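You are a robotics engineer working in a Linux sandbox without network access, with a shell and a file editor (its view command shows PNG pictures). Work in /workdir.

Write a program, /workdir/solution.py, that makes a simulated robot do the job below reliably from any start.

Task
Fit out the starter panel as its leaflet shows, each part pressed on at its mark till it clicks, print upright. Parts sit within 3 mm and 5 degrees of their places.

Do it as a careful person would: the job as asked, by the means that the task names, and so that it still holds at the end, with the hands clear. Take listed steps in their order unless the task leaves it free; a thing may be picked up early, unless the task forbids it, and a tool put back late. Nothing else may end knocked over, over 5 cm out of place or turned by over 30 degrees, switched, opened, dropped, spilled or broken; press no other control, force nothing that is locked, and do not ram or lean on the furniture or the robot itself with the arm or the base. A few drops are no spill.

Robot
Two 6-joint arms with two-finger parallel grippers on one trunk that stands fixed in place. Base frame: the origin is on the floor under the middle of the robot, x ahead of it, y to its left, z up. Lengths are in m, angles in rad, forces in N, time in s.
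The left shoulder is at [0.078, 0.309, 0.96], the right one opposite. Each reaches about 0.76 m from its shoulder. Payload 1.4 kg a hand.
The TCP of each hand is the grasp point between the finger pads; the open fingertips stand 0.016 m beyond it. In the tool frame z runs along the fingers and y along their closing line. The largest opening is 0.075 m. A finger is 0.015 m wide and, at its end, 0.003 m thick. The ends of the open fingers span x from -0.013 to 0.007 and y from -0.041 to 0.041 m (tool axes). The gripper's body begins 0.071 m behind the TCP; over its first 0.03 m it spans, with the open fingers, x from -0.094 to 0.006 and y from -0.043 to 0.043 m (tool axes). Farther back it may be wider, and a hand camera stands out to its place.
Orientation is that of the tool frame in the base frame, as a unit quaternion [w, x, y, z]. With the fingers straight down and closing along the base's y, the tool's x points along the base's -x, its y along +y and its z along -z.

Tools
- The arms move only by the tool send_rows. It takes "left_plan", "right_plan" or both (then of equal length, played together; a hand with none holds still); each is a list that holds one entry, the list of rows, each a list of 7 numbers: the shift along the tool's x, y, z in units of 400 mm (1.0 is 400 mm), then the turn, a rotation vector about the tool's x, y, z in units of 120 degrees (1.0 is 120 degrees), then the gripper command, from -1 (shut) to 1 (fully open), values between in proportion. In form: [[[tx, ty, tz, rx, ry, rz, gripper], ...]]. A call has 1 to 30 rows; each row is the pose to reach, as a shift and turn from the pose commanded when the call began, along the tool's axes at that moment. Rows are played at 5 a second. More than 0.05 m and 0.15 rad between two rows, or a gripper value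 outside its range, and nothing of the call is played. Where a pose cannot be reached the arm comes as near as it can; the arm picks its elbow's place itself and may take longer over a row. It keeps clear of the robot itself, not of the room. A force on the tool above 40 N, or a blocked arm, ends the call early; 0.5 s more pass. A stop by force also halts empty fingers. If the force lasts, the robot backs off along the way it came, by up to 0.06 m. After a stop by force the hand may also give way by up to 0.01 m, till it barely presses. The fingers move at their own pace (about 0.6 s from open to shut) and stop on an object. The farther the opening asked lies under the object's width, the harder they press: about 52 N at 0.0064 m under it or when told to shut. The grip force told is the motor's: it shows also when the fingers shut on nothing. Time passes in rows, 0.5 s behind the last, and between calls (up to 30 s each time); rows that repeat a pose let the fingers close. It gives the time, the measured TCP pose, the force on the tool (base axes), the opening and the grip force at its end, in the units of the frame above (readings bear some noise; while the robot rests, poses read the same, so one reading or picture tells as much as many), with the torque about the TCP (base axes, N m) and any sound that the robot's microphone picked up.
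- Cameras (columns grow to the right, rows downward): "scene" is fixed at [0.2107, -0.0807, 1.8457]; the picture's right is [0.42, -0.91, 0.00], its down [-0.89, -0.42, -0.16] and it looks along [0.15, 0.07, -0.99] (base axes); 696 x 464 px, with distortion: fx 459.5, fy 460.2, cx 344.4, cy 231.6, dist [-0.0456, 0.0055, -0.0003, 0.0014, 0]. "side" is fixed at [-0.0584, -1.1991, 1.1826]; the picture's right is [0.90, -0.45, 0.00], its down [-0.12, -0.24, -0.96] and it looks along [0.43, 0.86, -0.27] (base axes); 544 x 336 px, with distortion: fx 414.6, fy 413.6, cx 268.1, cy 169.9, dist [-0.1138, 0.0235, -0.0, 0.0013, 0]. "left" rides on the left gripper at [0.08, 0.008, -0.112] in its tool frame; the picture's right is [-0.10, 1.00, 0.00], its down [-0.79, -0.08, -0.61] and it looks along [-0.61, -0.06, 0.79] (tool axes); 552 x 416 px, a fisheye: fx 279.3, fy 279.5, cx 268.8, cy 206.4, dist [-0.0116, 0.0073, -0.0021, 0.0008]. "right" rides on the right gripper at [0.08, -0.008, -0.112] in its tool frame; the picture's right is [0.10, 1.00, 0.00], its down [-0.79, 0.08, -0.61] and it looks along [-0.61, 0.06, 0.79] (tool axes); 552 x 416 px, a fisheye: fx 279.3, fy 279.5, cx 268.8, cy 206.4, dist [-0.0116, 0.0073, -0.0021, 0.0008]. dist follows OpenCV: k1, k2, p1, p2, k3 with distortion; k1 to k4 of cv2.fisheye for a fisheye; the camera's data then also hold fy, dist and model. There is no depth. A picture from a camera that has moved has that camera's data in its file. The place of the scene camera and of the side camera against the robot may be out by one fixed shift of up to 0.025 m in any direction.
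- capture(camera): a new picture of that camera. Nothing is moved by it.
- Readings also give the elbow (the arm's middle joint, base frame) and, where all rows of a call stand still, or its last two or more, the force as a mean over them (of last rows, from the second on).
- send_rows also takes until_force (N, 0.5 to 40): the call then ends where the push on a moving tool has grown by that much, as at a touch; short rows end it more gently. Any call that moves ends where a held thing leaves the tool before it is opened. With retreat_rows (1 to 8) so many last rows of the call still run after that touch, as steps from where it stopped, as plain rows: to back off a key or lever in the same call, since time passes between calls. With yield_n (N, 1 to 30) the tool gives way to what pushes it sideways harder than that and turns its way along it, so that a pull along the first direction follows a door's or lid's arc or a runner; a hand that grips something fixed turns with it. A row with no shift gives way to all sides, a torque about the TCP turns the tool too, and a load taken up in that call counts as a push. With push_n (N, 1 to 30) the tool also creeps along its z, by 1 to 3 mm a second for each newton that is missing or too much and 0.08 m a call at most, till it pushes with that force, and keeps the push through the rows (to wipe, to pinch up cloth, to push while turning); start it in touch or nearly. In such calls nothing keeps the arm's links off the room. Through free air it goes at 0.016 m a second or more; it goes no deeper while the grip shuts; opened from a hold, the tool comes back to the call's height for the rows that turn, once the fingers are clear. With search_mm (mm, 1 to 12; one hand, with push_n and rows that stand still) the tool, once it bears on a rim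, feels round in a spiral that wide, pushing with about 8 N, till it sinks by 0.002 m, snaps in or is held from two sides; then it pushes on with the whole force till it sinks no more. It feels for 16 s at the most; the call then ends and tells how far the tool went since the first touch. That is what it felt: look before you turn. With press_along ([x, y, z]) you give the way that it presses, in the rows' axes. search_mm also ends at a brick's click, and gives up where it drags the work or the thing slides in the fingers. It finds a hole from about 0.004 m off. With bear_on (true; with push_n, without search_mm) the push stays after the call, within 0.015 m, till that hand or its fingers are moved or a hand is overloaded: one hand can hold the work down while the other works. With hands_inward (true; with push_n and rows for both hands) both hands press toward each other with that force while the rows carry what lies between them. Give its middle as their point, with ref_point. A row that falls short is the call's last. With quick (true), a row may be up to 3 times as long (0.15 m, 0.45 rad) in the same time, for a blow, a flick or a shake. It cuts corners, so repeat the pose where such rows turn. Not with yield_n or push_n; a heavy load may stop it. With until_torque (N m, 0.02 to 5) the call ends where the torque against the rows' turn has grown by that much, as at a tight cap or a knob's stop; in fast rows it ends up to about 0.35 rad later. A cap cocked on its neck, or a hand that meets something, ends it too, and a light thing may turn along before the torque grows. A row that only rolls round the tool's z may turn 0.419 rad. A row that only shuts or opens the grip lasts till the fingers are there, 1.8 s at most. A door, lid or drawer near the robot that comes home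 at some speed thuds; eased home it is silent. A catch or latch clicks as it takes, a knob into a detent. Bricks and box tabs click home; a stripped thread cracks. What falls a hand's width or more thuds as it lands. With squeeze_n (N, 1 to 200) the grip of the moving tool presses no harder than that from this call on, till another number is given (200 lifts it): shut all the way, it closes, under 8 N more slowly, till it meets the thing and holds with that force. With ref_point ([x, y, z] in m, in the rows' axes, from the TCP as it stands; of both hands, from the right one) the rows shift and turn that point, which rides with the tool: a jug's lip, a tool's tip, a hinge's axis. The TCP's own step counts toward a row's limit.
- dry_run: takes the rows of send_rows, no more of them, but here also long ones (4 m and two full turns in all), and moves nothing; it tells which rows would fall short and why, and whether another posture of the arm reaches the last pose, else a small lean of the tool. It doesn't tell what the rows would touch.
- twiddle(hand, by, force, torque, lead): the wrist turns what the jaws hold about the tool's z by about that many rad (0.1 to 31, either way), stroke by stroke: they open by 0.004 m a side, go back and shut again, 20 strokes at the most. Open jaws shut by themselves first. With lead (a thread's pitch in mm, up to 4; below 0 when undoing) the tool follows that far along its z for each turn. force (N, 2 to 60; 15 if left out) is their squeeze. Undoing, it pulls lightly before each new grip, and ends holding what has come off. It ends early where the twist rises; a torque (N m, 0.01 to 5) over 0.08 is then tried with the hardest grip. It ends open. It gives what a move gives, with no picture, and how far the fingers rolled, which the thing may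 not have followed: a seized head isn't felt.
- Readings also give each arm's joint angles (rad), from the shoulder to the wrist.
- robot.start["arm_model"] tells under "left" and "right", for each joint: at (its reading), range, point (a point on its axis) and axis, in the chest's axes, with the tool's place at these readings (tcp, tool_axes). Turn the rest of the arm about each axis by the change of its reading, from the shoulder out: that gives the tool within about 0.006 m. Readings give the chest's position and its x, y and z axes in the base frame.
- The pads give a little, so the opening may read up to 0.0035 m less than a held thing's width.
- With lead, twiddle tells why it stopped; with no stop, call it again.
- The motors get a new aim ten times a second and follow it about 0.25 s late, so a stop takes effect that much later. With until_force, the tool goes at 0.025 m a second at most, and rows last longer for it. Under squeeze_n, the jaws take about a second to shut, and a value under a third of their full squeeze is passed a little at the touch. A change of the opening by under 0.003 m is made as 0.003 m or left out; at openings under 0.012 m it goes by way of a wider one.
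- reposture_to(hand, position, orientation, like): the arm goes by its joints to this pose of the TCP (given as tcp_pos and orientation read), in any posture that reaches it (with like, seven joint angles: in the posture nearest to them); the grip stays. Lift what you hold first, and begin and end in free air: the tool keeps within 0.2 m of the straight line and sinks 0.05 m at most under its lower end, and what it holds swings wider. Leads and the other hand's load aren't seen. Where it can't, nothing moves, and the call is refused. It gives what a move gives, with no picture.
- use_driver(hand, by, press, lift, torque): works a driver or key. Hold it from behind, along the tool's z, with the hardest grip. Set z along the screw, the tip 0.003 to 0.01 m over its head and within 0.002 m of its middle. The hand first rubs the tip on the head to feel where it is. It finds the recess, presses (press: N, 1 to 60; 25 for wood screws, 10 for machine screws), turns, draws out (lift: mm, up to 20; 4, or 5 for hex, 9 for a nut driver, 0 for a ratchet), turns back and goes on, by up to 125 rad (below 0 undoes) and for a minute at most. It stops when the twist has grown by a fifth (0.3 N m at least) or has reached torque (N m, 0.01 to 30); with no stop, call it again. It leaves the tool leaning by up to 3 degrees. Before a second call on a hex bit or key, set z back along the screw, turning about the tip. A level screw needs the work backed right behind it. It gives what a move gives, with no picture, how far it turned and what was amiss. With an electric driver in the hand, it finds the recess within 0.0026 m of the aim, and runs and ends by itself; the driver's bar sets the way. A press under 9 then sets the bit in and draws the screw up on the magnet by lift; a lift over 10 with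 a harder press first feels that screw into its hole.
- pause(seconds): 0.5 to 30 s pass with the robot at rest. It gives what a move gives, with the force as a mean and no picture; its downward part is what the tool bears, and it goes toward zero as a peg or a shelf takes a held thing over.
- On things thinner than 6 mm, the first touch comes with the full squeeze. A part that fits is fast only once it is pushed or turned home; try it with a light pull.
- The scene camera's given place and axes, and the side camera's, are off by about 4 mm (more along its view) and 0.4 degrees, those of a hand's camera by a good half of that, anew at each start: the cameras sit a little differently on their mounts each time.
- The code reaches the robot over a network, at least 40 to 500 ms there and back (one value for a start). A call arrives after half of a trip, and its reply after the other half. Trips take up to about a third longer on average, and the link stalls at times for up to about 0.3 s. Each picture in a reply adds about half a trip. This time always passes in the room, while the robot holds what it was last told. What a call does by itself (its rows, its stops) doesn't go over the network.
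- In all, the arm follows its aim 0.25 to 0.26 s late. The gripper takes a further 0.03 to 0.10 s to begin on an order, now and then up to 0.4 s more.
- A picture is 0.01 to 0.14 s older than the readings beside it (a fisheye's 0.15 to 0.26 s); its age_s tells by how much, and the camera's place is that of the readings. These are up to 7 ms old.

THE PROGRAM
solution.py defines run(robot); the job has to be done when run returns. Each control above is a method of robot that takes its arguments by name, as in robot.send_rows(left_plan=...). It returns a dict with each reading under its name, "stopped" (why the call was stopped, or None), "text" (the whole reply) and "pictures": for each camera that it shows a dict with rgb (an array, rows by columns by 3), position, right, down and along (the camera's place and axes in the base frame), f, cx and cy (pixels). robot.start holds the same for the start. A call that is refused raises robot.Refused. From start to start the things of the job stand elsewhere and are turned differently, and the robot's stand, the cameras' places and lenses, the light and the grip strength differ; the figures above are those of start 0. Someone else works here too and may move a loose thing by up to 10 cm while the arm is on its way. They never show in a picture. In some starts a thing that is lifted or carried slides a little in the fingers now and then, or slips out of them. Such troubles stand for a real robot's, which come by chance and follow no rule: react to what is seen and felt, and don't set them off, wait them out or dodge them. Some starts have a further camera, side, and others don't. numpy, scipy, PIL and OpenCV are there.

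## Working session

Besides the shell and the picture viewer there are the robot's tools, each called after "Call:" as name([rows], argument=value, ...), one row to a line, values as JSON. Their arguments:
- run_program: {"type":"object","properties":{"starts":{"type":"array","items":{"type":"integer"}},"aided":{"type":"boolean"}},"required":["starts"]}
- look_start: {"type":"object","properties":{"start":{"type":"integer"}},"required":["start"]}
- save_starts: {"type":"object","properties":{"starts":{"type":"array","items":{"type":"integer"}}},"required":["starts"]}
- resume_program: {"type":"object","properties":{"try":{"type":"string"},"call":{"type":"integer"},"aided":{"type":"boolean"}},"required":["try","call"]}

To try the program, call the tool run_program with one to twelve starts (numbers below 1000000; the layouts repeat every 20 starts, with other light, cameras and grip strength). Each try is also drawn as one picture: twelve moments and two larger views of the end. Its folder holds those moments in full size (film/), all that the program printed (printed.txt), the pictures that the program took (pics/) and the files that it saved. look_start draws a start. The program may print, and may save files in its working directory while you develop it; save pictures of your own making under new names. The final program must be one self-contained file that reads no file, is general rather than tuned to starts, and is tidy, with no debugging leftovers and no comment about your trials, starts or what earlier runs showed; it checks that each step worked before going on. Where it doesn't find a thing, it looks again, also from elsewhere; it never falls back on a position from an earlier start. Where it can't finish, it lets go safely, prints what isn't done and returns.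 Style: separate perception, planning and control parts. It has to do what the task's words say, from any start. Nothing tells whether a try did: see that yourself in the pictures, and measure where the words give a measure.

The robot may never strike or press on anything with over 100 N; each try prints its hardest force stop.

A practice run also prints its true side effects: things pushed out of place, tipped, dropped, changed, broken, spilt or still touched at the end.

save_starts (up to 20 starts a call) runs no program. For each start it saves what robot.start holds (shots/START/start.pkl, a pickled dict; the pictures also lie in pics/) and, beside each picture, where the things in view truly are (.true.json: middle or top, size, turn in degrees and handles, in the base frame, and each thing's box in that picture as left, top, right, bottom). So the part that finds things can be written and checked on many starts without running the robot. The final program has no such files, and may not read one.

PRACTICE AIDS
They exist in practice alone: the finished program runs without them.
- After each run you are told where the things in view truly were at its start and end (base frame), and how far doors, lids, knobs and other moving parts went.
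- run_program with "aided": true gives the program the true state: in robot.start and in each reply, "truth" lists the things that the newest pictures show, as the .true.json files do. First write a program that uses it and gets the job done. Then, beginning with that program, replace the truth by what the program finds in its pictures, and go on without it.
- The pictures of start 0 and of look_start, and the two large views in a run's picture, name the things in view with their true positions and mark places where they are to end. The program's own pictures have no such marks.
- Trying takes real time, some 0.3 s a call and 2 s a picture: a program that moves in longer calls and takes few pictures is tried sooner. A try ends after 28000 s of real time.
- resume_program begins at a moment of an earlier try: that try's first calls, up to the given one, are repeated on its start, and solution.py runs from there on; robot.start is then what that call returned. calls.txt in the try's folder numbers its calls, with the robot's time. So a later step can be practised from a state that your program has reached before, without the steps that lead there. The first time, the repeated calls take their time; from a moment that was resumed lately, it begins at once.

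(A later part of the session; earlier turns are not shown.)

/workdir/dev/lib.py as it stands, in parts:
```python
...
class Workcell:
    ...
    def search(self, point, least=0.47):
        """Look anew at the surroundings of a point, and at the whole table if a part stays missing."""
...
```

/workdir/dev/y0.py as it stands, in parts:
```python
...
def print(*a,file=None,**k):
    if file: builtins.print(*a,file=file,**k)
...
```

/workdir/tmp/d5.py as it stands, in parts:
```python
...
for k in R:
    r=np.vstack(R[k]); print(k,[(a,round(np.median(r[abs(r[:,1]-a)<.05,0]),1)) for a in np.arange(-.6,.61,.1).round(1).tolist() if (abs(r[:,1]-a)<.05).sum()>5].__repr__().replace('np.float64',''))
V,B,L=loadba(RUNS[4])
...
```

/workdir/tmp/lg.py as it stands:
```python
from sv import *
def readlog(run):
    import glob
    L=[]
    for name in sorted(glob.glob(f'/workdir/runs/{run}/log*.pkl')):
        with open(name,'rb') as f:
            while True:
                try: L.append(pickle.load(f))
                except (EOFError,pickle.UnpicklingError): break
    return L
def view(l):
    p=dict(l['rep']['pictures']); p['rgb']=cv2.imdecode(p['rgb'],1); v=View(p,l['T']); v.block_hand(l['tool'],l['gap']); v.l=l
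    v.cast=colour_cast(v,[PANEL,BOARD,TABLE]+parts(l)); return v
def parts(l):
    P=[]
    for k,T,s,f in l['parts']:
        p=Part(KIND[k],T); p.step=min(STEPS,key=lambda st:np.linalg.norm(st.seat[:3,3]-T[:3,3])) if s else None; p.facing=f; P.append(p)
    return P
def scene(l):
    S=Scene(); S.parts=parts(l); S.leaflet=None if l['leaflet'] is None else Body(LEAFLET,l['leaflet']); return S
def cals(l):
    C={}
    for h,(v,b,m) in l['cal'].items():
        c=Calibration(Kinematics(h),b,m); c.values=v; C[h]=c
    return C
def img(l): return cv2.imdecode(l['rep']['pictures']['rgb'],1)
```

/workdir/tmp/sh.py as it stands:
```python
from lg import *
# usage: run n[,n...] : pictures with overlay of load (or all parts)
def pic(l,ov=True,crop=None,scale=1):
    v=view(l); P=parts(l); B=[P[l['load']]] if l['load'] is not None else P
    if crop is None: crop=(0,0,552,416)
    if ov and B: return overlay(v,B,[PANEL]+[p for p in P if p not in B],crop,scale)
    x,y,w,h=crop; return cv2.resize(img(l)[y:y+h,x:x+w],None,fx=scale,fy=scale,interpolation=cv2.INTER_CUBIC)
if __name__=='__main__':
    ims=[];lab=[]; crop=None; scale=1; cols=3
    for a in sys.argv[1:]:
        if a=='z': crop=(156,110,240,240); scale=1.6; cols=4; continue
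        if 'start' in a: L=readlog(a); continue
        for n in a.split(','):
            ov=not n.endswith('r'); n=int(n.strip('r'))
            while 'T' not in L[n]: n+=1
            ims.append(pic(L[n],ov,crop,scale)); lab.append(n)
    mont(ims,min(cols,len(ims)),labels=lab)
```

```bash
cd /workdir; cat src/c_kit.py; sed -n 1,220p src/e_vision.py
```

```text
# =============================================================================
# The kit.  The world frame is the panel's: the origin in the middle of the plate's
# face, x to the right along the rails, y towards the leaflet, z up.  A part's frame
# is the same when it sits upright, with the origin under its middle.
# =============================================================================

RAIL_Y, RAIL_SEAT, FIXED_STOP = 72, 0.4, (-94.4, -84.8)
BOARD_Z, TABLE_Z = -7.8 * MM, -16.8 * MM
SIDES = (-1, 1)


class Kind:
    """A kind of part; a symmetric one has no print and is the same when turned half round about its z."""

    def __init__(self, name, solids, patches=(), words=()):
        self.name, self.shape, self.symmetric = name, Shape(solids, patches), not words
        self.printed = Shape(solids, list(patches) + list(words))
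        self.weight = 12500 * sum(np.diff(bounds, axis=0).prod() for _, bounds in solids)


class Part(Body):
    """One part.  `step` is the step that it has been fitted for, `facing` sums up the evidence that its pose has the
    print the right way round, `tried` lists the tool poses at which it was to be taken or pressed so far, and
    `visited` the poses it has been taken from."""

    def __init__(self, kind, T):
        super().__init__(kind.shape, T)
        self.kind, self.step, self.facing, self.tried, self.visited = kind, None, 0.0, [], []

    @property
    def print_known(self):
        return self.kind.symmetric or self.facing > 2


def rail_body(paint, width, length, height):
    """A housing on two feet that straddle the rail."""
    return [box(paint, width, length, (6.5, height))] + [
        box(paint, width, (side * 18, side * length / 2), (0, 6.5)) for side in SIDES]


def wire_holes(places, length, height, size):
    return [box("ink", around(x, size), (side * length / 2, side * (length / 2 - 1)), around(height, size))
            for x in places for side in SIDES]


def breaker(name, poles, toggle):
    width = 17.65 * len(poles)
    return Kind(name,
                rail_body("white", width, 80, 46) + [
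                    box("white", width, 44.6, (46, 67.2)), box(toggle, width - 5.3, (-14.9, -7.3), (67.2, 73.8))],
                wire_holes(poles, 80, 34.5, 7.5) + [box("black", around(x, 10), (-17, 0.9), (66, 67.2)) for x in poles],
                [box("grey", 13, (12.5, 16), (66, 67.2))])


def terminal(paint, label):
    return Kind(paint + " terminal", rail_body(paint, 11.8, 49.8, 35.8) + [box(paint, 11.8, 17.8, (35.8, 42.1))],
                [box(label, 9.6, 12.6, (41, 42.1))])


WIDE_BREAKER = breaker("wide breaker", (-17.7, 0, 17.7), "red")
NARROW_BREAKER = breaker("narrow breaker", (0,), "black")
TIMER = Kind("timer",
             rail_body("navy", 21.8, 80, 45.8) + [
                 box("navy", 21.8, 44.6, (45.8, 66.9)), box("white", 13.5, around(7.5, 13), (66.9, 70.2))],
             wire_holes((-5, 5), 80, 36, 6), [box("grey", 17, (-14.5, -10), (66, 66.9))])
CONTACTOR = Kind("contactor",
                 rail_body("black", 44.8, 76, 29.9) + [
                     box("light", 44.8, 76, (29.9, 53.9)), box("light", 44.8, 45.9, (53.9, 74)),
                     box("blue", 24, 17.5, (74, 78.8))],
                 wire_holes((-16.6, -5.5, 5.5, 16.6), 76, 43, 6),
                 [box("slate", around(x, 7), (16, 20.3), (73, 74)) for x in (-15.4, -5.1, 5.1, 15.4)]
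                 + [box("slate", x, (-18.8, -14.3), (73, 74)) for x in ((-16, 4), (6, 9), (11.3, 15.8))])
OVERLOAD = Kind("overload relay",
                rail_body("slate", 44.8, 72, 47.7) + [
                    box("light", 44.8, 42, (47.7, 70)), box("blue", around(-11, 12), around(3, 12), (70, 72.8)),
                    box("red", around(6.7, 7), around(7.6, 7), (70, 72.8)),
                    box("blue", around(15.4, 7), around(7.6, 7), (70, 72.8))],
                words=[box("slate", 33, (-14.5, -10.5), (69, 70))])
SOCKET = Kind("relay socket", rail_body("black", 26.9, 58, 19.8) + [box("black", 26.9, 32, (19.8, 29.9))],
              [box("slot", around(side * 6.5, 2.6), 21, (29, 29.9)) for side in SIDES])
CONTACT_BLOCK = Kind("contact block", [box("black", 43.9, 46, (0, 23.8)), box("black", 43.9, 19.8, (23.8, 32.3))],
                     [box("white", 35, 12.7, (31, 32.3))])
RELAY = Kind("orange relay", [box("orange", 20.4, 26.6, (9.9, 41)), box("black", 20.4, 26.6, (6.2, 9.9)),
                              box("unknown", 13.4, 20, (0, 6.2))])
GREY_TERMINAL, BLUE_TERMINAL = terminal("grey", "white"), terminal("blue", "white")
GREEN_TERMINAL = terminal("green", "yellow")
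END_STOP = Kind("end stop", rail_body("black", 9.5, 47.8, 32.4), [box("light", 4.6, 4.6, (32, 32.4))])
COVER = Kind("duct cover", [box("duct", 190, 29.6, (8.4, 10))] + [
    box("duct", 190, (side * 12.8, side * 14.8), (0, 8.4)) for side in SIDES])


# A step of the leaflet: the part's kind and place, and the height over that place at which it meets the rim of
# what it goes on.
Step = collections.namedtuple("Step", "kind seat rim")


def rail_steps(y, *places):
    return [Step(kind, shift(np.array([x, y, RAIL_SEAT]) * MM), 6.9 * MM) for kind, x in places]


def step_on(base, kind, height, rim):
    return Step(kind, next(step.seat for step in STEPS if step.kind is base) @ shift(height * MM * Z), rim * MM)


STEPS = rail_steps(RAIL_Y, (WIDE_BREAKER, -57.8), (NARROW_BREAKER, -22.0), (NARROW_BREAKER, -3.8), (TIMER, 16.7),
                   (SOCKET, 41.8), (END_STOP, 60.7))
STEPS += rail_steps(-RAIL_Y, (CONTACTOR, -61.8), (OVERLOAD, -16.2), (GREY_TERMINAL, 12.9), (GREY_TERMINAL, 25.5),
                    (GREY_TERMINAL, 38.1), (BLUE_TERMINAL, 50.7), (GREEN_TERMINAL, 63.3), (END_STOP, 74.6))
STEPS += [step_on(CONTACTOR, CONTACT_BLOCK, 74, 4.8), step_on(SOCKET, RELAY, 23.8, 6.1),
          Step(COVER, shift(21.6 * MM * Z), 8.4 * MM)]

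MARKS = {1: (-84.1, -31.1, -13.0, 5.3, 28.0, 55.6, 65.6), -1: (-84.0, -38.9, 6.7, 19.4, 31.9, 44.5, 57.2, 69.6, 79.7)}


def panel_shape():
    """The plate with its printed marks, two rails with their fixed stops, and the toothed duct."""
    solids = [box("steel", 219, 251.2, (-3, 0)), box("unknown", 207, 239, (-30, -0.5)), box("slate", 190, 24.6, (0, 1.5))]
    patches, lines = [], []
    for side in SIDES:
        y, marks = side * RAIL_Y, MARKS[side]
        solids += [box("steel", 200, around(y, 26.4), (0, 0.9)), box("black", FIXED_STOP, around(y, 47.5), (1, 33.2)),
                   box("slate", 190, (side * 11, side * 12.3), (0, 6.5)),
                   box("unknown", 190, (side * 11, side * 12.3), (6.5, 30))]
        patches += [box("ink", around(-62.1 + 25 * k, 13.7), around(y, 5), (0.5, 0.9)) for k in range(6)]
        for edge in SIDES:
            solids += [box("steel", 200, (y + edge * 12.4, y + edge * 13.2), (0, 6.3)),
                       box("steel", 200, (y + edge * 12.4, y + edge * 17.3), (6.3, 7.3))]
            lines += [((marks[0], y + edge * 41.7, 0), (marks[-1], y + edge * 41.7, 0))]
            lines += [((x, y + edge * 20, 0), (x, y + edge * 40, 0)) for x in marks]
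    return Shape(solids, patches, lines, spacing=5 * MM)


PANEL = Body(panel_shape(), pose())
BOARD = Body(Shape([box("wood", 740, (-195, 135), (-16.8, -7.8))], spacing=12 * MM), pose())
TABLE = Body(Shape([box("table", 3000, 3000, (-60, -16.8))], spacing=1), pose())
LEAFLET = Shape([box("paper", 420, (0, 2), (0, 297)), box("unknown", 330, (2, 110), (0, 200))], spacing=12 * MM)
HALF_TURN = pose(about(Z, 180))
ATTITUDES = [np.eye(3)] + [about(axis, angle) for axis in (Y, X) for angle in (90, -90)] + [about(X, 180)]


# =============================================================================
# Perception: pictures, and fitting the models' edges to them
# =============================================================================

class View:
    """One picture with its lens, its camera's pose in the world and its usable pixels."""

    def __init__(self, picture, T):
        self.rgb = np.asarray(picture["rgb"], np.float32)
        self.T = T
        self.fisheye = picture.get("model") == "fisheye"
        self.focal = np.array([picture["f"], picture.get("fy", picture["f"])])
        self.centre = np.array([picture["cx"], picture["cy"]])
        self.dist = np.array(picture.get("dist", np.zeros(5)), float)
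        self.usable = np.zeros(self.rgb.shape[:2], np.uint8)
        self.usable[2:-2, 2:-2] = 1
        if self.fisheye:
            rows, columns = np.indices(self.usable.shape)
            self.usable[np.hypot(columns - self.centre[0], rows - self.centre[1]) > 0.97 * self.focal[0]] = 0

    @property
    def eye(self):
        return self.T[:3, 3]

    def project(self, points):
        x, y, z = np.moveaxis((points - self.eye) @ self.T[:3, :3], -1, 0)
        k = self.dist
        if self.fisheye:
            r = np.hypot(x, y) + 1e-12
            t = np.minimum(np.arctan2(r, z), 1.6)
            s = t * t
            scale = t * (1 + s * (k[0] + s * (k[1] + s * (k[2] + s * k[3])))) / r
            u, v = x * scale, y * scale
        else:
            z = np.maximum(z, 0.5 * np.hypot(x, y) + 1e-9)
            x, y = x / z, y / z
            s = x * x + y * y
            scale = 1 + s * (k[0] + s * (k[1] + s * k[4]))
            u = x * scale + 2 * k[2] * x * y + k[3] * (s + 2 * x * x)
            v = y * scale + k[2] * (s + 2 * y * y) + 2 * k[3] * x * y
        return np.stack([u, v], -1) * self.focal + self.centre

    def rays(self, pixels):
        K = np.array([[self.focal[0], 0, self.centre[0]], [0, self.focal[1], self.centre[1]], [0, 0, 1]])
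        undistort = cv2.fisheye.undistortPoints if self.fisheye else cv2.undistortPoints
        flat = undistort(np.array(pixels, float).reshape(-1, 1, 2), K, self.dist)[:, 0]
        return unit(np.c_[flat, np.ones(len(flat))]) @ self.T[:3, :3].T

    def sees(self, points):
        return lookup(self.usable, self.project(points)) > 0

    def block(self, corners, margin=2):
        """Rule out the pixels that a convex solid with these corners covers."""
        share = np.linspace(0, 1, 7)[:, None, None, None]
        pixels = self.project((corners[:, None] * share + corners[None] * (1 - share)).reshape(-1, 3))
        hull = cv2.convexHull(pixels.round().astype(np.int32))
        cv2.fillConvexPoly(self.usable, hull, 0)
        cv2.polylines(self.usable, [hull], True, 0, 2 * margin)

    def block_hand(self, tool, gap):
        for side in SIDES:
            for corners in finger_corners(side, gap):
                self.block(apply(tool, corners))
        self.block(apply(tool, np.where(CORNER_SIGNS, (7, 65, -62), (-94, -65, -140)) * MM))


def lookup(image, pixels):
    """Nearest-pixel values; places beyond the picture read its border."""
    columns = np.clip(pixels[..., 0] + 0.5, 0, image.shape[1] - 1).astype(int)
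    rows = np.clip(pixels[..., 1] + 0.5, 0, image.shape[0] - 1).astype(int)
    return image[rows, columns]


class Outline:
    """The edge samples of some bodies that one view shows, and the contrast due at each."""

    STEP = 0.5

    def __init__(self, view, bodies, others):
        self.view = view
        points = np.vstack([apply(b.T, b.shape.edge_points) for b in bodies])
        tangents = np.vstack([b.shape.edge_tangents @ b.T[:3, :3].T for b in bodies])
        printed = np.concatenate([b.shape.edge_printed for b in bodies])
        everything = list(bodies) + list(others)
        reach = np.linalg.norm(points - view.eye, axis=1)
        rays = (points - view.eye) / reach[:, None]
        across = np.cross(rays, tangents)
        length = np.linalg.norm(across, axis=1)
        keep = np.flatnonzero(view.sees(points) & (length > 0.25))
        keep = keep[cast(everything, view.eye, rays[keep], True)[0] > reach[keep] - 1.2 * MM]
        self.points, self.tangents, self.printed = points[keep], tangents[keep], printed[keep]
        aside = unit(across[keep]) * 1.3 / view.focal[0]
        (_, before, _), (_, after, _) = (cast(everything, view.eye, unit(rays[keep] + s * aside)) for s in (-1, 1))
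        known = (np.minimum(before, after) >= 0) & (np.maximum(before, after) != PAINT["unknown"])
        contrast = np.log((PAINT_RGB[after] + 15) / (PAINT_RGB[before] + 15)) * known[:, None]
        brightness = contrast.mean(1)
        hue = contrast - brightness[:, None]
        self.brighter = np.sign(brightness) * (np.abs(brightness) > 0.75)
        self.hue = unit(hue) * (np.linalg.norm(hue, axis=1, keepdims=True) > 0.2)
        self.weight = length[keep] * np.where((before != after) | self.printed, 1.0, 0.5)

    def measure(self, G, frame, reach):
        """With the bodies moved by G: how each sample shifts across its edge (pixels) for a twist
        about `frame`, and the edge strength (0 to 1) in steps across it, up to `reach` pixels."""
        view = self.view
        points, tangents = apply(G, self.points), self.tangents @ G[:3, :3].T
        across = unit(np.cross(points - view.eye, tangents))
        pixels, ahead, beside = view.project(np.array([points, points + 1e-4 * tangents, points + 1e-4 * across]))
        along = unit(ahead - pixels)
        normal = along[:, ::-1] * (1, -1)
        gain = ((beside - pixels) * normal).sum(1, keepdims=True) / 1e-4
        normal = normal * np.sign(gain)
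        push = (np.abs(gain) * across) @ frame[:3, :3]
        jacobian = np.c_[push, np.cross(apply(inverse(frame), points), push)]

        offsets = np.arange(-reach - 3, reach + 3.01, self.STEP)
        grid = pixels[:, None] + normal[:, None] * offsets[:, None]
        profile = sum(cv2.remap(view.rgb, (grid + k * along[:, None]).astype(np.float32), None, cv2.INTER_LINEAR)
                      for k in (-1.2, 0, 1.2)) / 3
        taps = np.arange(-4, 5)
        kernel = taps * np.exp(-taps ** 2 / 5.0)
        slope = cv2.filter2D(profile, -1, (kernel / (kernel @ taps) / self.STEP)[None])
        slope /= cv2.blur(profile, (25, 1), borderType=cv2.BORDER_REPLICATE) + 15
        brightness = slope.mean(2)
        wrong_way = brightness * self.brighter[:, None] < 0
        strength = np.abs(brightness) * np.where(wrong_way, 0.15, 1.0)
        hue_change = np.einsum("nkc,nc->nk", slope, self.hue)
        strength = np.maximum(strength * np.where(self.hue.any(1), 0.5, 1.0)[:, None] + 1.2 * hue_change, 0)
        if self.printed.any():
            level = cv2.GaussianBlur(profile[self.printed].mean(2), (5, 1), 1.0) + 15
            rims = np.roll(level, 4, 1), np.roll(level, -4, 1)
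            strength[self.printed] = np.maximum((rims[0] + rims[1] - np.abs(rims[0] - rims[1]) / 2) / 2 / level - 1, 0)
        strength = strength * lookup(view.usable, grid)
        return jacobian, (strength / (strength + 0.06))[:, 6:-6]

    @classmethod
    def peaks(cls, strength, spread):
        """Offset and height of the most likely edge along each profile."""
        offsets = (np.arange(strength.shape[1]) - strength.shape[1] // 2)[1:-1] * cls.STEP
        left, middle, right = strength[:, :-2], strength[:, 1:-1], strength[:, 2:]
        crest = (middle >= left) & (middle > right)
        best = (middle ** 2 * crest * np.exp(-0.5 * (offsets / spread) ** 2)).argmax(1)
        left, middle, right, crest = (a[np.arange(len(best)), best] for a in (left, middle, right, crest))
        fraction = np.clip(0.5 * (left - right) / (left - 2 * middle + right - 1e-9), -1, 1)
        return offsets[best] + cls.STEP * fraction, middle * crest


class Fit:
    """Moves bodies as one till their edges lie on those in the views.

    `doubt` is how far they may be out, as the deviations or the covariance of a twist about `frame`.
    Afterwards G is the motion in the world, `match` the share of the edges that were found and
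    `information` what the edges tell about the twist."""

    def __init__(self, views, bodies, others, frame, doubt):
        self.frame = frame
        self.root = np.diag(doubt) if np.ndim(doubt) == 1 else np.linalg.cholesky(doubt)
        self.prior = np.linalg.inv(self.root @ self.root.T)
        self.twist, self.information = np.zeros(6), np.zeros((6, 6))
        self.match, self.weight = 0.0, np.zeros(0)
        for searching in (True, False):
            moved = [Body(b.shape, self.G @ b.T) for b in bodies]
            self.traced_at = self.G
            self.outlines = [o for o in (Outline(v, moved, others) for v in views) if len(o.points) > 5]
            if not self.outlines:
                return
            self.weight = np.concatenate([o.weight for o in self.outlines])
            if searching:
                self._search()
            for spread in (3.0, 2.0) if searching else (1.5, 1.0):
                self._refine(spread)

    @property
    def G(self):
        return self.frame @ from_twist(self.twist) @ inverse(self.frame)

    @property
    def covariance(self):
        return np.linalg.inv(self.information + self.prior)

    def _measure(self, reach):
        results = [o.measure(self.G @ inverse(self.traced_at), self.frame, reach) for o in self.outlines]
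        return np.vstack([r[0] for r in results]), np.vstack([r[1] for r in results])

    def _search(self):
        """Random search over the whole range of doubt, so that nearby wrong edges don't trap the fit."""
        doubt = np.percentile(np.linalg.norm(self._measure(1)[0] @ self.root, axis=1), 80)
        if doubt < 1:
            return
        reach = int(min(2.5 * doubt + 2, 36))
        jacobian, strength = self._measure(reach)
        pick = slice(None, None, len(jacobian) // 300 + 1)
        jacobian, strength, weight = jacobian[pick] @ self.root, strength[pick], self.weight[pick]
        random = np.random.default_rng(0)
        best = np.zeros((1, 6))
        for scale in (1.0, 0.5, 0.25, 0.12):
            blur = max(0.6, 0.3 * scale * min(doubt, 12)) / Outline.STEP
            soft = cv2.dilate(strength.astype(np.float32) ** 2, np.ones((1, 2 * int(blur / 2) + 1)))
            soft = cv2.GaussianBlur(soft, (6 * int(blur) + 1, 1), blur)
            soft[:, [0, -1]] = 0
            trials = np.vstack([best, best[random.integers(len(best), size=500)] + scale * random.normal(size=(500, 6))])
            index = np.clip((trials @ jacobian.T + reach) / Outline.STEP + 0.5, 0, soft.shape[1] - 1).astype(int)
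            score = soft[np.arange(len(soft)), index] @ weight / weight.sum() - 0.003 * (trials ** 2).sum(1)
            best = trials[np.argsort(-score)[:10]]
        self.twist = self.root @ best[0]

    def _refine(self, spread):
        jacobian, strength = self._measure(int(2 * spread + 1))
        offsets, height = Outline.peaks(strength, spread)
        trust = self.weight * np.clip((height - 0.12) / 0.3, 0, 1)
        noise = 0.4 ** 2 * max(3.0, trust.sum() / 60)
        step = np.zeros(6)
        for _ in range(4):
            weight = trust / (1 + ((offsets - jacobian @ step) / (0.6 * spread)) ** 2) ** 2 / noise
            self.information = jacobian.T @ (weight[:, None] * jacobian)
            step = self.covariance @ (jacobian.T @ (weight * offsets) - self.prior @ self.twist)
        self.twist = to_twist(from_twist(step) @ from_twist(self.twist))
        self.match = trust @ np.exp(-0.5 * ((offsets - jacobian @ step) / 0.7) ** 2) / self.weight.sum()
```

```bash
cd /workdir/tmp; cat > z1.py <<'E'
from lg import *
L=readlog(sys.argv[1]); a,b=map(int,sys.argv[2].split(','))
for l in L[a:b]:
    if 'parts' in l:
        print(l['n'],[(k,round(f,1)) for k,T,s,f in l['parts'] if k==sys.argv[3]])
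E
python z1.py 028_start177 60,345 timer | awk '{printf "%s ", $0} END {print ""}' | sed "s/'timer', //g; s/np.float64//g" ; python sh.py 028_start177 252,269,288,306,332,338; grep -n "def orient" -A32 ../src/g_finding.py; grep -n "def best_views" -B8 -A8 ../src/g_finding.py
```

```text
61 [] 63 [] 65 [] 67 [] 69 [] 71 [] 73 [] 75 [] 79 [((0.2))] 81 [((0.2))] 85 [((0.2))] 91 [((0.2))] 94 [((0.2))] 100 [((0.2))] 102 [((0.2))] 104 [((0.2))] 108 [((0.2))] 112 [((0.2))] 118 [((0.2))] 120 [((0.2))] 122 [((0.2))] 126 [((0.2))] 131 [((0.2))] 134 [((0.2))] 140 [((0.2))] 142 [((0.2))] 144 [((0.2))] 149 [((0.2))] 152 [((0.2))] 155 [((0.2))] 163 [((0.2))] 170 [((0.2))] 172 [((0.2))] 179 [((0.2))] 181 [((0.2))] 183 [((0.2))] 187 [((0.2))] 189 [((0.2))] 192 [((0.2))] 198 [((0.2))] 201 [((0.2))] 209 [((0.2))] 211 [((0.2))] 213 [((0.2))] 217 [((0.2))] 219 [((0.2))] 221 [((0.2))] 225 [((0.2))] 232 [((0.2))] 234 [((0.2))] 236 [((0.4))] 241 [((0.4))] 244 [((0.4))] 250 [((0.4))] 252 [((0.5))] 254 [((0.7))] 258 [((0.7))] 261 [((0.7))] 263 [((0.7))] 269 [((0.7))] 271 [((0.9))] 273 [((1.1))] 277 [((1.1))] 282 [((1.1))] 288 [((1.1))] 290 [((1.2))] 292 [((1.4))] 296 [((1.4))] 300 [((1.4))] 306 [((1.4))] 308 [((1.4))] 310 [((1.8))] 314 [((2.0))] 318 [((2.0))] 324 [((2.0))] 326 [((2.3))] 328 [((2.5))] 332 [((2.5))] 338 [((2.5))] 
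187:def orient(views, part, others):
188-    """Turn a part's pose half round if that is how the views show it."""
189-    if not part.kind.symmetric:
190-        part.facing += facing_evidence(views, part, others)
191-        if part.facing < 0:
192-            part.T, part.facing = part.T @ HALF_TURN, -part.facing
193-
194-
195-def nearby(body, others, reach=0.1):
196-    return [other for other in others if other is not body and other.distance(body.middle) < body.shape.radius + reach]
197-
198-
199-def overlap(body, others):
200-    """How deep a body lies in the others; below zero, how far it is from them."""
201-    shape = body.shape
202-    points = apply(body.T, np.vstack([shape.edge_points, 0.7 * shape.edge_points + 0.3 * shape.middle, shape.corners]))
203-    return -min([other.distance(points).min() for other in nearby(body, others, 0.02)] + [0.02])
204-
205-
206-def clash(part, other):
207-    """Whether a part can't be where it seems to be, because another body is there."""
208-    inside = np.abs(apply(inverse(other.T), part.middle) - other.shape.middle) < other.shape.size / 2 - 2 * MM
209-    return overlap(part, [other]) > 3.5 * MM or other.shape is COVER.shape and inside.all()
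210-
211-
212-def rests(part, others):
213-    """The poses like a part's own in which it may be at rest, and whether each is level: on the board,
214-    on the table, leaning on the board's edge, or as it is if something else may prop it up."""
215-    shape = part.shape
216-    up = max(ATTITUDES, key=lambda attitude: attitude[2] @ part.T[2, :3])[2]
217-    top = apply(part.T, shape.middle + up * shape.size / 2)
218-    upright = turn(np.cross(part.T[:3, :3] @ up, Z))
219-
131-        for _ in range(count):
132-            index, row, column = np.unravel_index(scores.argmax(), scores.shape)
133-            found.append((scores[index, row, column], pose(about(Z, yaws[index]), self.ground[row, column]) @ body.T))
134-            alike = np.abs((yaws - yaws[index] + 180) % 360 - 180) < 40
135-            scores[alike, max(row - 6, 0):row + 7, max(column - 6, 0):column + 7] = 0
136-        return found
137-
138-
139:def best_views(views, body, count):
140-    merit = [vantage(view, body.middle) * view.sees(body.corners).mean() ** 3 for view in views]
141-    return [views[index] for index in np.argsort(merit)[::-1][:count] if merit[index] > 0.15 * max(merit)]
142-
143-
144-def pixels_on(view, body, count):
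145-    """A grid of about so many usable pixels, over the body's place in a view."""
146-    corners = view.project(body.corners)
147-    u, v = (np.linspace(a, b, int(count ** 0.5)) for a, b in zip(corners.min(0), corners.max(0)))
```

View /workdir/tmp/a.png

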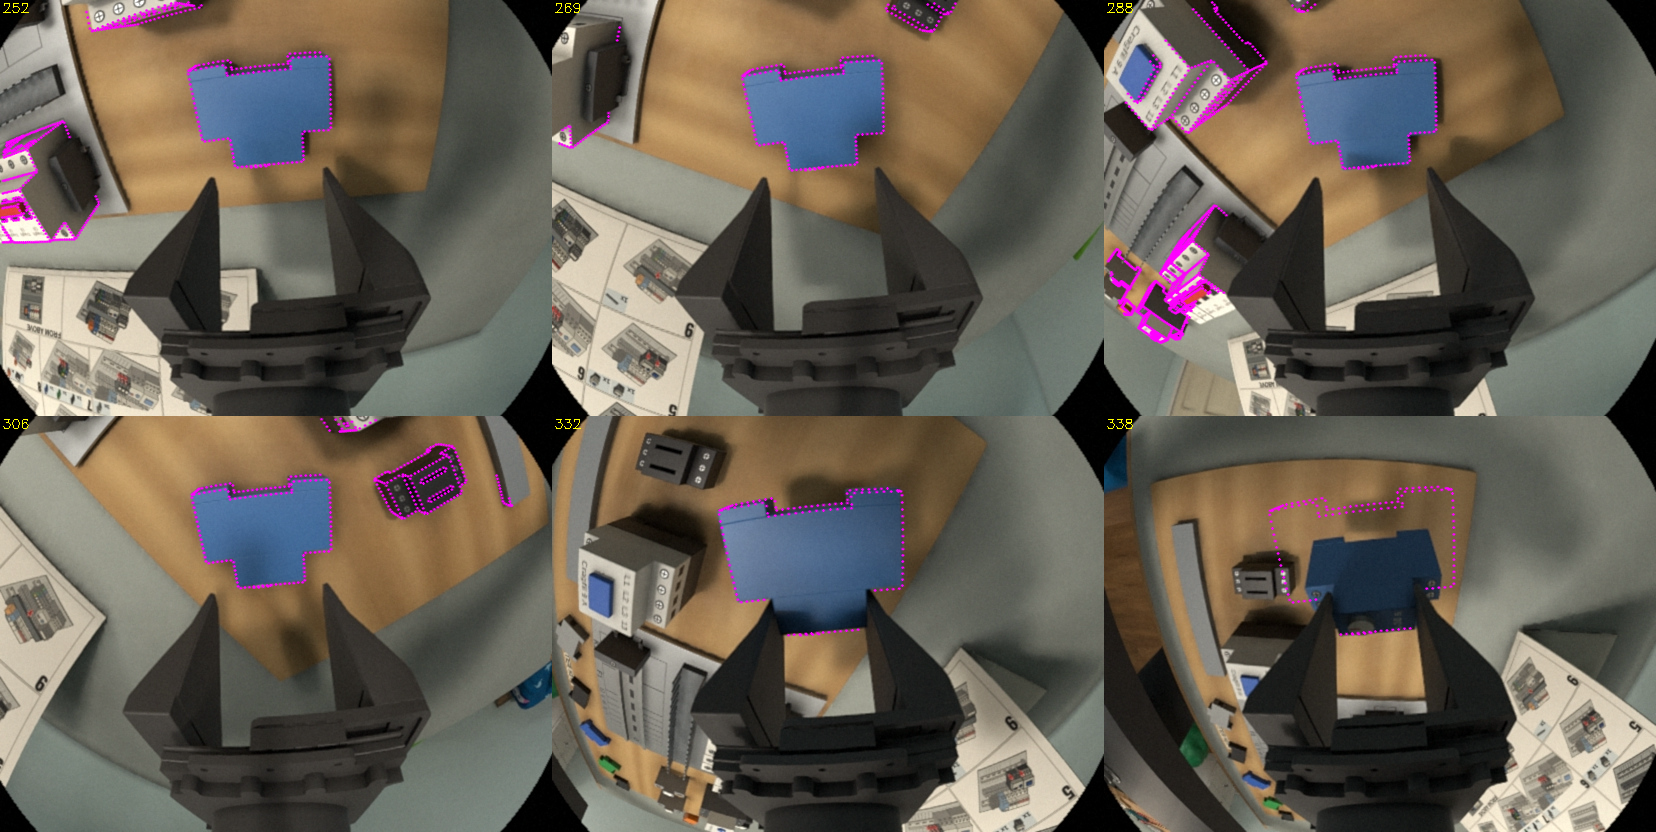

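```bash
cd /workdir; python - <<'E'
import re,glob,collections
n=0;low=[]
for f in sorted(glob.glob('runs/0[12]*/out.txt')):
    for line in open(f):
        m=re.search(r"#(\d+) .*load \['([\d.]+)', '([\d.]+)', '([\d.]+)'\]",line)
        if m:
            n+=1; v=[float(x) for x in m.groups()[1:]]
            if max(v)<0.5: low.append((f.split('/')[1],m.group(1),v))
print(n,len(low))
for l in low: print(l)
E
ls runs | awk -F_ '{print $1}' | uniq -c | tr '\n' ' '; ls runs/02*/log00.pkl | wc -l; df -h /workdir | tail -1
```

```text
4972 307
('010_start20', '92', [0.19, 0.22, 0.22])
('010_start20', '94', [0.19, 0.2, 0.22])
('010_start20', '102', [0.2, 0.21, 0.26])
('010_start20', '845', [0.0, 0.0, 0.0])
('010_start20', '1190', [0.4, 0.44, 0.47])
('010_start20', '2645', [0.33, 0.44, 0.46])
('010_start20', '2653', [0.43, 0.48, 0.46])
('010_start20', '2661', [0.46, 0.47, 0.49])
('010_start20', '2838', [0.4, 0.41, 0.25])
('010_start20', '2843', [0.46, 0.47, 0.49])
('010_start20', '2858', [0.45, 0.44, 0.44])
('010_start20', '2864', [0.48, 0.49, 0.49])
('010_start20', '2889', [0.4, 0.4, 0.35])
('010_start20', '2892', [0.29, 0.33, 0.05])
('010_start20', '2981', [0.46, 0.47, 0.42])
('010_start22', '228', [0.14, 0.2, 0.2])
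('010_start22', '232', [0.1, 0.1, 0.2])
('010_start22', '240', [0.21, 0.27, 0.27])
('010_start22', '292', [0.29, 0.36, 0.46])
('010_start22', '315', [0.23, 0.2, 0.23])
('010_start22', '317', [0.0, 0.0, 0.0])
('010_start22', '321', [0.0, 0.0, 0.0])
('010_start22', '323', [0.0, 0.0, 0.0])
('010_start22', '329', [0.0, 0.0, 0.0])
('010_start22', '337', [0.0, 0.0, 0.0])
('010_start22', '341', [0.0, 0.0, 0.0])
('010_start22', '343', [0.0, 0.0, 0.0])
('010_start22', '351', [0.0, 0.0, 0.0])
('010_start22', '438', [0.45, 0.45, 0.45])
('010_start22', '457', [0.48, 0.48, 0.41])
('010_start22', '468', [0.48, 0.49, 0.49])
('010_start22', '470', [0.41, 0.4, 0.4])
('010_start22', '472', [0.41, 0.36, 0.41])
('010_start22', '480', [0.2, 0.24, 0.17])
('010_start22', '911', [0.45, 0.48, 0.45])
('010_start22', '916', [0.42, 0.43, 0.39])
('010_start22', '927', [0.48, 0.48, 0.48])
('010_start22', '1048', [0.18, 0.48, 0.49])
('010_start22', '1158', [0.14, 0.44, 0.41])
('010_start22', '1164', [0.38, 0.39, 0.39])
('010_start22', '1166', [0.37, 0.36, 0.4])
('010_start22', '1172', [0.35, 0.37, 0.38])
('010_start22', '1909', [0.35, 0.4, 0.4])
('010_start22', '1917', [0.28, 0.31, 0.33])
('010_start22', '1925', [0.29, 0.34, 0.33])
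('010_start22', '1928', [0.38, 0.4, 0.3])
('010_start22', '1936', [0.3, 0.3, 0.28])
('010_start22', '1939', [0.16, 0.18, 0.23])
('010_start22', '1947', [0.14, 0.19, 0.22])
('010_start22', '1955', [0.22, 0.23, 0.21])
('010_start22', '1958', [0.17, 0.17, 0.24])
('010_start22', '1966', [0.27, 0.28, 0.33])
('010_start22', '1974', [0.19, 0.18, 0.33])
('010_start22', '1982', [0.37, 0.38, 0.38])
('010_start22', '1990', [0.21, 0.25, 0.27])
('010_start22', '1993', [0.23, 0.23, 0.28])
('010_start22', '2001', [0.13, 0.13, 0.16])
('010_start22', '2003', [0.11, 0.15, 0.32])
('010_start22', '2005', [0.23, 0.25, 0.41])
('010_start22', '2013', [0.17, 0.17, 0.19])
('010_start22', '2160', [0.0, 0.0, 0.0])
('010_start22', '2168', [0.0, 0.0, 0.0])
('010_start22', '2176', [0.0, 0.0, 0.0])
('010_start22', '2179', [0.0, 0.0, 0.0])
('010_start22', '2187', [0.0, 0.0, 0.0])
('010_start22', '2195', [0.0, 0.0, 0.0])
('010_start22', '2198', [0.0, 0.0, 0.0])
('010_start22', '2206', [0.0, 0.0, 0.0])
('010_start22', '2214', [0.0, 0.0, 0.0])
('010_start22', '2220', [0.0, 0.0, 0.0])
('010_start22', '2226', [0.0, 0.0, 0.0])
('010_start22', '2229', [0.0, 0.0, 0.0])
('010_start22', '2237', [0.0, 0.0, 0.0])
('010_start22', '2239', [0.24, 0.4, 0.42])
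('010_start22', '2241', [0.21, 0.28, 0.35])
('010_start22', '2247', [0.34, 0.33, 0.29])
('010_start22', '2249', [0.39, 0.43, 0.43])
('010_start22', '2257', [0.35, 0.22, 0.39])
('010_start22', '2261', [0.13, 0.21, 0.22])
('010_start22', '2263', [0.37, 0.42, 0.42])
('010_start22', '2271', [0.37, 0.43, 0.37])
('010_start22', '2275', [0.16, 0.23, 0.37])
('010_start22', '2277', [0.26, 0.32, 0.42])
('010_start22', '2282', [0.24, 0.37, 0.29])
('010_start22', '2284', [0.29, 0.29, 0.28])
('010_start22', '2291', [0.3, 0.3, 0.29])
('010_start22', '2293', [0.25, 0.28, 0.3])
('010_start22', '2298', [0.18, 0.25, 0.2])
('010_start22', '2300', [0.43, 0.23, 0.25])
('010_start22', '2305', [0.2, 0.21, 0.19])
('010_start22', '2307', [0.36, 0.37, 0.27])
('010_start22', '2314', [0.26, 0.26, 0.33])
('010_start22', '2316', [0.2, 0.26, 0.3])
('010_start22', '2324', [0.27, 0.31, 0.34])
('010_start22', '2481', [0.24, 0.23, 0.48])
('010_start22', '2590', [0.37, 0.42, 0.29])
('010_start22', '2598', [0.43, 0.45, 0.46])
('010_start22', '2606', [0.29, 0.3, 0.3])
('010_start22', '2614', [0.17, 0.17, 0.17])
('010_start22', '2617', [0.2, 0.17, 0.23])
('010_start22', '2625', [0.27, 0.26, 0.2])
('010_start22', '2633', [0.26, 0.31, 0.32])
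('010_start22', '2641', [0.27, 0.28, 0.27])
('010_start22', '2649', [0.25, 0.27, 0.26])
('010_start22', '2652', [0.18, 0.26, 0.22])
('010_start22', '2660', [0.2, 0.2, 0.23])
('010_start22', '2666', [0.19, 0.2, 0.13])
('010_start22', '2674', [0.19, 0.19, 0.17])
('010_start22', '2682', [0.22, 0.19, 0.18])
('010_start22', '2685', [0.22, 0.19, 0.18])
('010_start22', '2693', [0.23, 0.21, 0.25])
('010_start22', '2695', [0.14, 0.19, 0.19])
('010_start22', '2698', [0.21, 0.27, 0.28])
('010_start22', '2705', [0.13, 0.12, 0.29])
('010_start22', '4894', [0.46, 0.46, 0.46])
('010_start22', '4901', [0.45, 0.47, 0.4])
('010_start22', '4909', [0.48, 0.48, 0.48])
('010_start22', '4912', [0.46, 0.46, 0.45])
('010_start22', '4920', [0.42, 0.42, 0.48])
('010_start22', '4928', [0.35, 0.37, 0.39])
('010_start22', '4941', [0.42, 0.44, 0.44])
('010_start22', '4951', [0.45, 0.44, 0.44])
('010_start22', '4953', [0.48, 0.48, 0.48])
('010_start22', '5125', [0.45, 0.46, 0.46])
('010_start22', '5134', [0.4, 0.4, 0.4])
('010_start22', '5138', [0.39, 0.39, 0.42])
('010_start22', '5143', [0.38, 0.39, 0.38])
('010_start22', '5304', [0.43, 0.43, 0.47])
('010_start22', '5312', [0.45, 0.46, 0.43])
('010_start22', '5320', [0.44, 0.44, 0.49])
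('010_start22', '5327', [0.38, 0.41, 0.41])
('010_start22', '5335', [0.37, 0.41, 0.41])
('010_start22', '5338', [0.38, 0.39, 0.4])
('010_start22', '5346', [0.38, 0.44, 0.43])
('010_start22', '5348', [0.33, 0.34, 0.38])
('010_start22', '5350', [0.28, 0.33, 0.35])
('010_start22', '5358', [0.34, 0.37, 0.39])
('010_start22', '5566', [0.48, 0.49, 0.49])
('010_start22', '5568', [0.47, 0.48, 0.48])
('010_start22', '5570', [0.42, 0.46, 0.45])
('010_start22', '6710', [0.47, 0.38, 0.43])
('010_start37', '866', [0.0, 0.0, 0.0])
('010_start37', '873', [0.0, 0.0, 0.0])
('010_start37', '876', [0.0, 0.0, 0.0])
('010_start37', '881', [0.0, 0.0, 0.0])
('010_start37', '1134', [0.46, 0.46, 0.45])
('010_start37', '1142', [0.44, 0.44, 0.44])
('010_start37', '1150', [0.44, 0.44, 0.44])
('010_start37', '1158', [0.44, 0.44, 0.44])
('010_start37', '1161', [0.37, 0.36, 0.34])
('010_start37', '1169', [0.29, 0.29, 0.29])
('010_start37', '1177', [0.3, 0.29, 0.31])
('010_start37', '1185', [0.29, 0.28, 0.26])
('010_start37', '1193', [0.24, 0.25, 0.25])
('010_start37', '1196', [0.13, 0.25, 0.25])
('010_start37', '1204', [0.19, 0.25, 0.26])
('010_start37', '1212', [0.2, 0.2, 0.24])
('010_start37', '1220', [0.17, 0.23, 0.24])
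('010_start37', '1228', [0.18, 0.23, 0.27])
('010_start37', '1231', [0.12, 0.2, 0.23])
('010_start37', '1239', [0.14, 0.19, 0.27])
('010_start37', '1241', [0.21, 0.25, 0.21])
('010_start37', '1243', [0.22, 0.25, 0.27])
('010_start37', '1251', [0.26, 0.33, 0.24])
('010_start37', '3669', [0.48, 0.48, 0.48])
('010_start37', '3677', [0.41, 0.41, 0.41])
('010_start37', '3685', [0.39, 0.39, 0.39])
('010_start37', '3693', [0.38, 0.38, 0.39])
('010_start37', '3696', [0.4, 0.4, 0.4])
('010_start37', '3704', [0.37, 0.38, 0.31])
('010_start37', '3706', [0.36, 0.36, 0.36])
('010_start37', '3709', [0.27, 0.27, 0.27])
('010_start37', '3717', [0.27, 0.27, 0.27])
('010_start37', '3787', [0.47, 0.46, 0.46])
('010_start37', '3803', [0.45, 0.48, 0.48])
('010_start37', '3810', [0.39, 0.39, 0.43])
('010_start37', '3818', [0.44, 0.39, 0.44])
('010_start37', '3821', [0.42, 0.41, 0.41])
('010_start37', '3829', [0.38, 0.37, 0.37])
('010_start37', '3831', [0.33, 0.36, 0.36])
('010_start37', '3833', [0.27, 0.27, 0.27])
('010_start37', '3841', [0.26, 0.26, 0.26])
('010_start37', '3930', [0.48, 0.49, 0.48])
('010_start37', '3938', [0.4, 0.4, 0.4])
('010_start37', '3946', [0.4, 0.4, 0.4])
('010_start37', '3949', [0.45, 0.44, 0.45])
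('010_start37', '3957', [0.37, 0.36, 0.36])
('010_start37', '3959', [0.31, 0.32, 0.37])
('010_start37', '3962', [0.3, 0.31, 0.31])
('010_start37', '3965', [0.27, 0.29, 0.31])
('010_start4', '1197', [0.0, 0.0, 0.0])
('010_start4', '1202', [0.0, 0.0, 0.0])
('010_start4', '1337', [0.38, 0.39, 0.37])
('010_start4', '1390', [0.05, 0.15, 0.17])
('010_start4', '1392', [0.16, 0.25, 0.25])
('010_start4', '1400', [0.07, 0.1, 0.09])
('010_start4', '1874', [0.42, 0.44, 0.44])
('010_start4', '1881', [0.45, 0.41, 0.44])
('010_start4', '1908', [0.36, 0.43, 0.48])
('010_start4', '1915', [0.31, 0.26, 0.31])
('010_start4', '1923', [0.31, 0.29, 0.44])
('010_start4', '1925', [0.31, 0.32, 0.27])
('010_start4', '1928', [0.29, 0.34, 0.36])
('010_start4', '1936', [0.36, 0.36, 0.36])
('010_start4', '2035', [0.38, 0.36, 0.43])
('010_start4', '2037', [0.28, 0.32, 0.34])
('010_start4', '2042', [0.23, 0.34, 0.38])
('010_start4', '5118', [0.15, 0.19, 0.28])
('013_start20', '102', [0.17, 0.18, 0.21])
('013_start22', '562', [0.0, 0.0, 0.0])
('013_start22', '594', [0.0, 0.0, 0.0])
('013_start22', '622', [0.0, 0.0, 0.0])
('013_start22', '659', [0.0, 0.0, 0.0])
('013_start22', '739', [0.0, 0.0, 0.0])
('013_start22', '741', [0.0, 0.0, 0.0])
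('013_start22', '743', [0.0, 0.0, 0.0])
('013_start22', '745', [0.0, 0.0, 0.0])
('013_start22', '747', [0.0, 0.0, 0.0])
('013_start22', '764', [0.0, 0.0, 0.0])
('013_start22', '766', [0.0, 0.0, 0.0])
('013_start22', '768', [0.0, 0.0, 0.0])
('013_start22', '863', [0.0, 0.0, 0.0])
('013_start22', '865', [0.0, 0.0, 0.0])
('013_start22', '867', [0.0, 0.0, 0.0])
('013_start22', '869', [0.0, 0.0, 0.0])
('013_start22', '871', [0.0, 0.0, 0.0])
('013_start22', '929', [0.0, 0.0, 0.0])
('013_start22', '931', [0.0, 0.0, 0.0])
('013_start22', '933', [0.0, 0.0, 0.0])
('013_start22', '935', [0.0, 0.0, 0.0])
('013_start22', '937', [0.0, 0.0, 0.0])
('013_start22', '964', [0.0, 0.0, 0.0])
('013_start22', '966', [0.0, 0.0, 0.0])
('013_start22', '968', [0.0, 0.0, 0.0])
('013_start37', '477', [0.0, 0.0, 0.0])
('013_start37', '479', [0.0, 0.0, 0.0])
('013_start37', '481', [0.0, 0.0, 0.0])
('013_start37', '483', [0.0, 0.0, 0.0])
('013_start37', '753', [0.0, 0.0, 0.0])
('013_start37', '786', [0.0, 0.0, 0.0])
('013_start37', '813', [0.0, 0.0, 0.0])
('013_start37', '840', [0.0, 0.0, 0.0])
('013_start37', '1066', [0.45, 0.46, 0.44])
('013_start4', '397', [0.0, 0.0, 0.0])
('013_start4', '427', [0.0, 0.0, 0.0])
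('013_start4', '458', [0.0, 0.0, 0.0])
('013_start4', '494', [0.0, 0.0, 0.0])
('013_start4', '704', [0.0, 0.0, 0.0])
('013_start4', '706', [0.0, 0.0, 0.0])
('013_start4', '708', [0.0, 0.0, 0.0])
('013_start4', '710', [0.0, 0.0, 0.0])
('014_start40', '137', [0.27, 0.29, 0.29])
('014_start40', '139', [0.25, 0.25, 0.3])
('015_start44', '98', [0.08, 0.1, 0.13])
('015_start44', '101', [0.1, 0.12, 0.15])
('015_start50', '159', [0.43, 0.46, 0.46])
('016_start54', '84', [0.44, 0.45, 0.47])
('016_start56', '811', [0.36, 0.35, 0.35])
('016_start58', '217', [0.2, 0.25, 0.25])
('016_start58', '220', [0.22, 0.21, 0.3])
('016_start59', '736', [0.37, 0.35, 0.35])
('016_start60', '84', [0.18, 0.29, 0.32])
('016_start60', '86', [0.16, 0.28, 0.22])
('016_start60', '512', [0.26, 0.25, 0.25])
('016_start60', '515', [0.23, 0.22, 0.21])
('016_start63', '640', [0.48, 0.47, 0.48])
('016_start68', '84', [0.48, 0.49, 0.47])
('016_start73', '113', [0.36, 0.45, 0.45])
('025_start120', '97', [0.25, 0.25, 0.26])
('025_start120', '99', [0.26, 0.27, 0.26])
('025_start136', '654', [0.38, 0.38, 0.39])
('026_start85', '522', [0.27, 0.27, 0.33])
('026_start85', '525', [0.24, 0.24, 0.32])
('026_start85', '746', [0.44, 0.43, 0.46])
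('026_start85', '749', [0.46, 0.45, 0.44])
('027_start140', '88', [0.26, 0.26, 0.3])
('027_start140', '90', [0.25, 0.26, 0.32])
('027_start158', '125', [0.28, 0.24, 0.35])
('027_start158', '128', [0.33, 0.19, 0.38])
('027_start158', '335', [0.23, 0.25, 0.4])
('027_start158', '338', [0.19, 0.23, 0.34])
('027_start158', '489', [0.21, 0.2, 0.24])
('027_start158', '492', [0.24, 0.19, 0.23])
('027_start160', '86', [0.11, 0.21, 0.22])
('027_start160', '88', [0.11, 0.21, 0.23])
('027_start163', '89', [0.2, 0.22, 0.23])
('027_start176', '476', [0.37, 0.37, 0.38])
('028_start177', '338', [0.19, 0.21, 0.22])
('028_start177', '345', [0.19, 0.2, 0.17])
('028_start177', '351', [0.11, 0.12, 0.19])
('028_start177', '357', [0.14, 0.12, 0.12])
('028_start177', '363', [0.13, 0.14, 0.15])
('028_start177', '369', [0.15, 0.15, 0.19])
('028_start177', '377', [0.23, 0.23, 0.21])
('028_start177', '384', [0.17, 0.18, 0.21])
('028_start177', '391', [0.06, 0.16, 0.13])
('028_start177', '398', [0.07, 0.14, 0.12])
('028_start177', '405', [0.07, 0.15, 0.15])
('028_start177', '412', [0.13, 0.15, 0.16])
('028_start177', '419', [0.19, 0.21, 0.16])
('028_start177', '425', [0.19, 0.2, 0.12])
('028_start177', '434', [0.18, 0.17, 0.12])
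('028_start177', '441', [0.16, 0.2, 0.22])
('028_start177', '450', [0.15, 0.15, 0.17])
('028_start179', '709', [0.36, 0.35, 0.48])
('028_start180', '103', [0.14, 0.32, 0.24])
('028_start196', '519', [0.42, 0.43, 0.41])
      1 002       1 003       3 004       3 005       3 006       1 007       1 008      10 009       4 010       2 011       2 012       4 013      10 014      10 015      12 016       1 017       1 018       1 019       1 020       1 021      12 022      12 023      12 024       2 025      12 026      12 027      12 028 50
/dev/vda        252G   15G   68G  18% /
```

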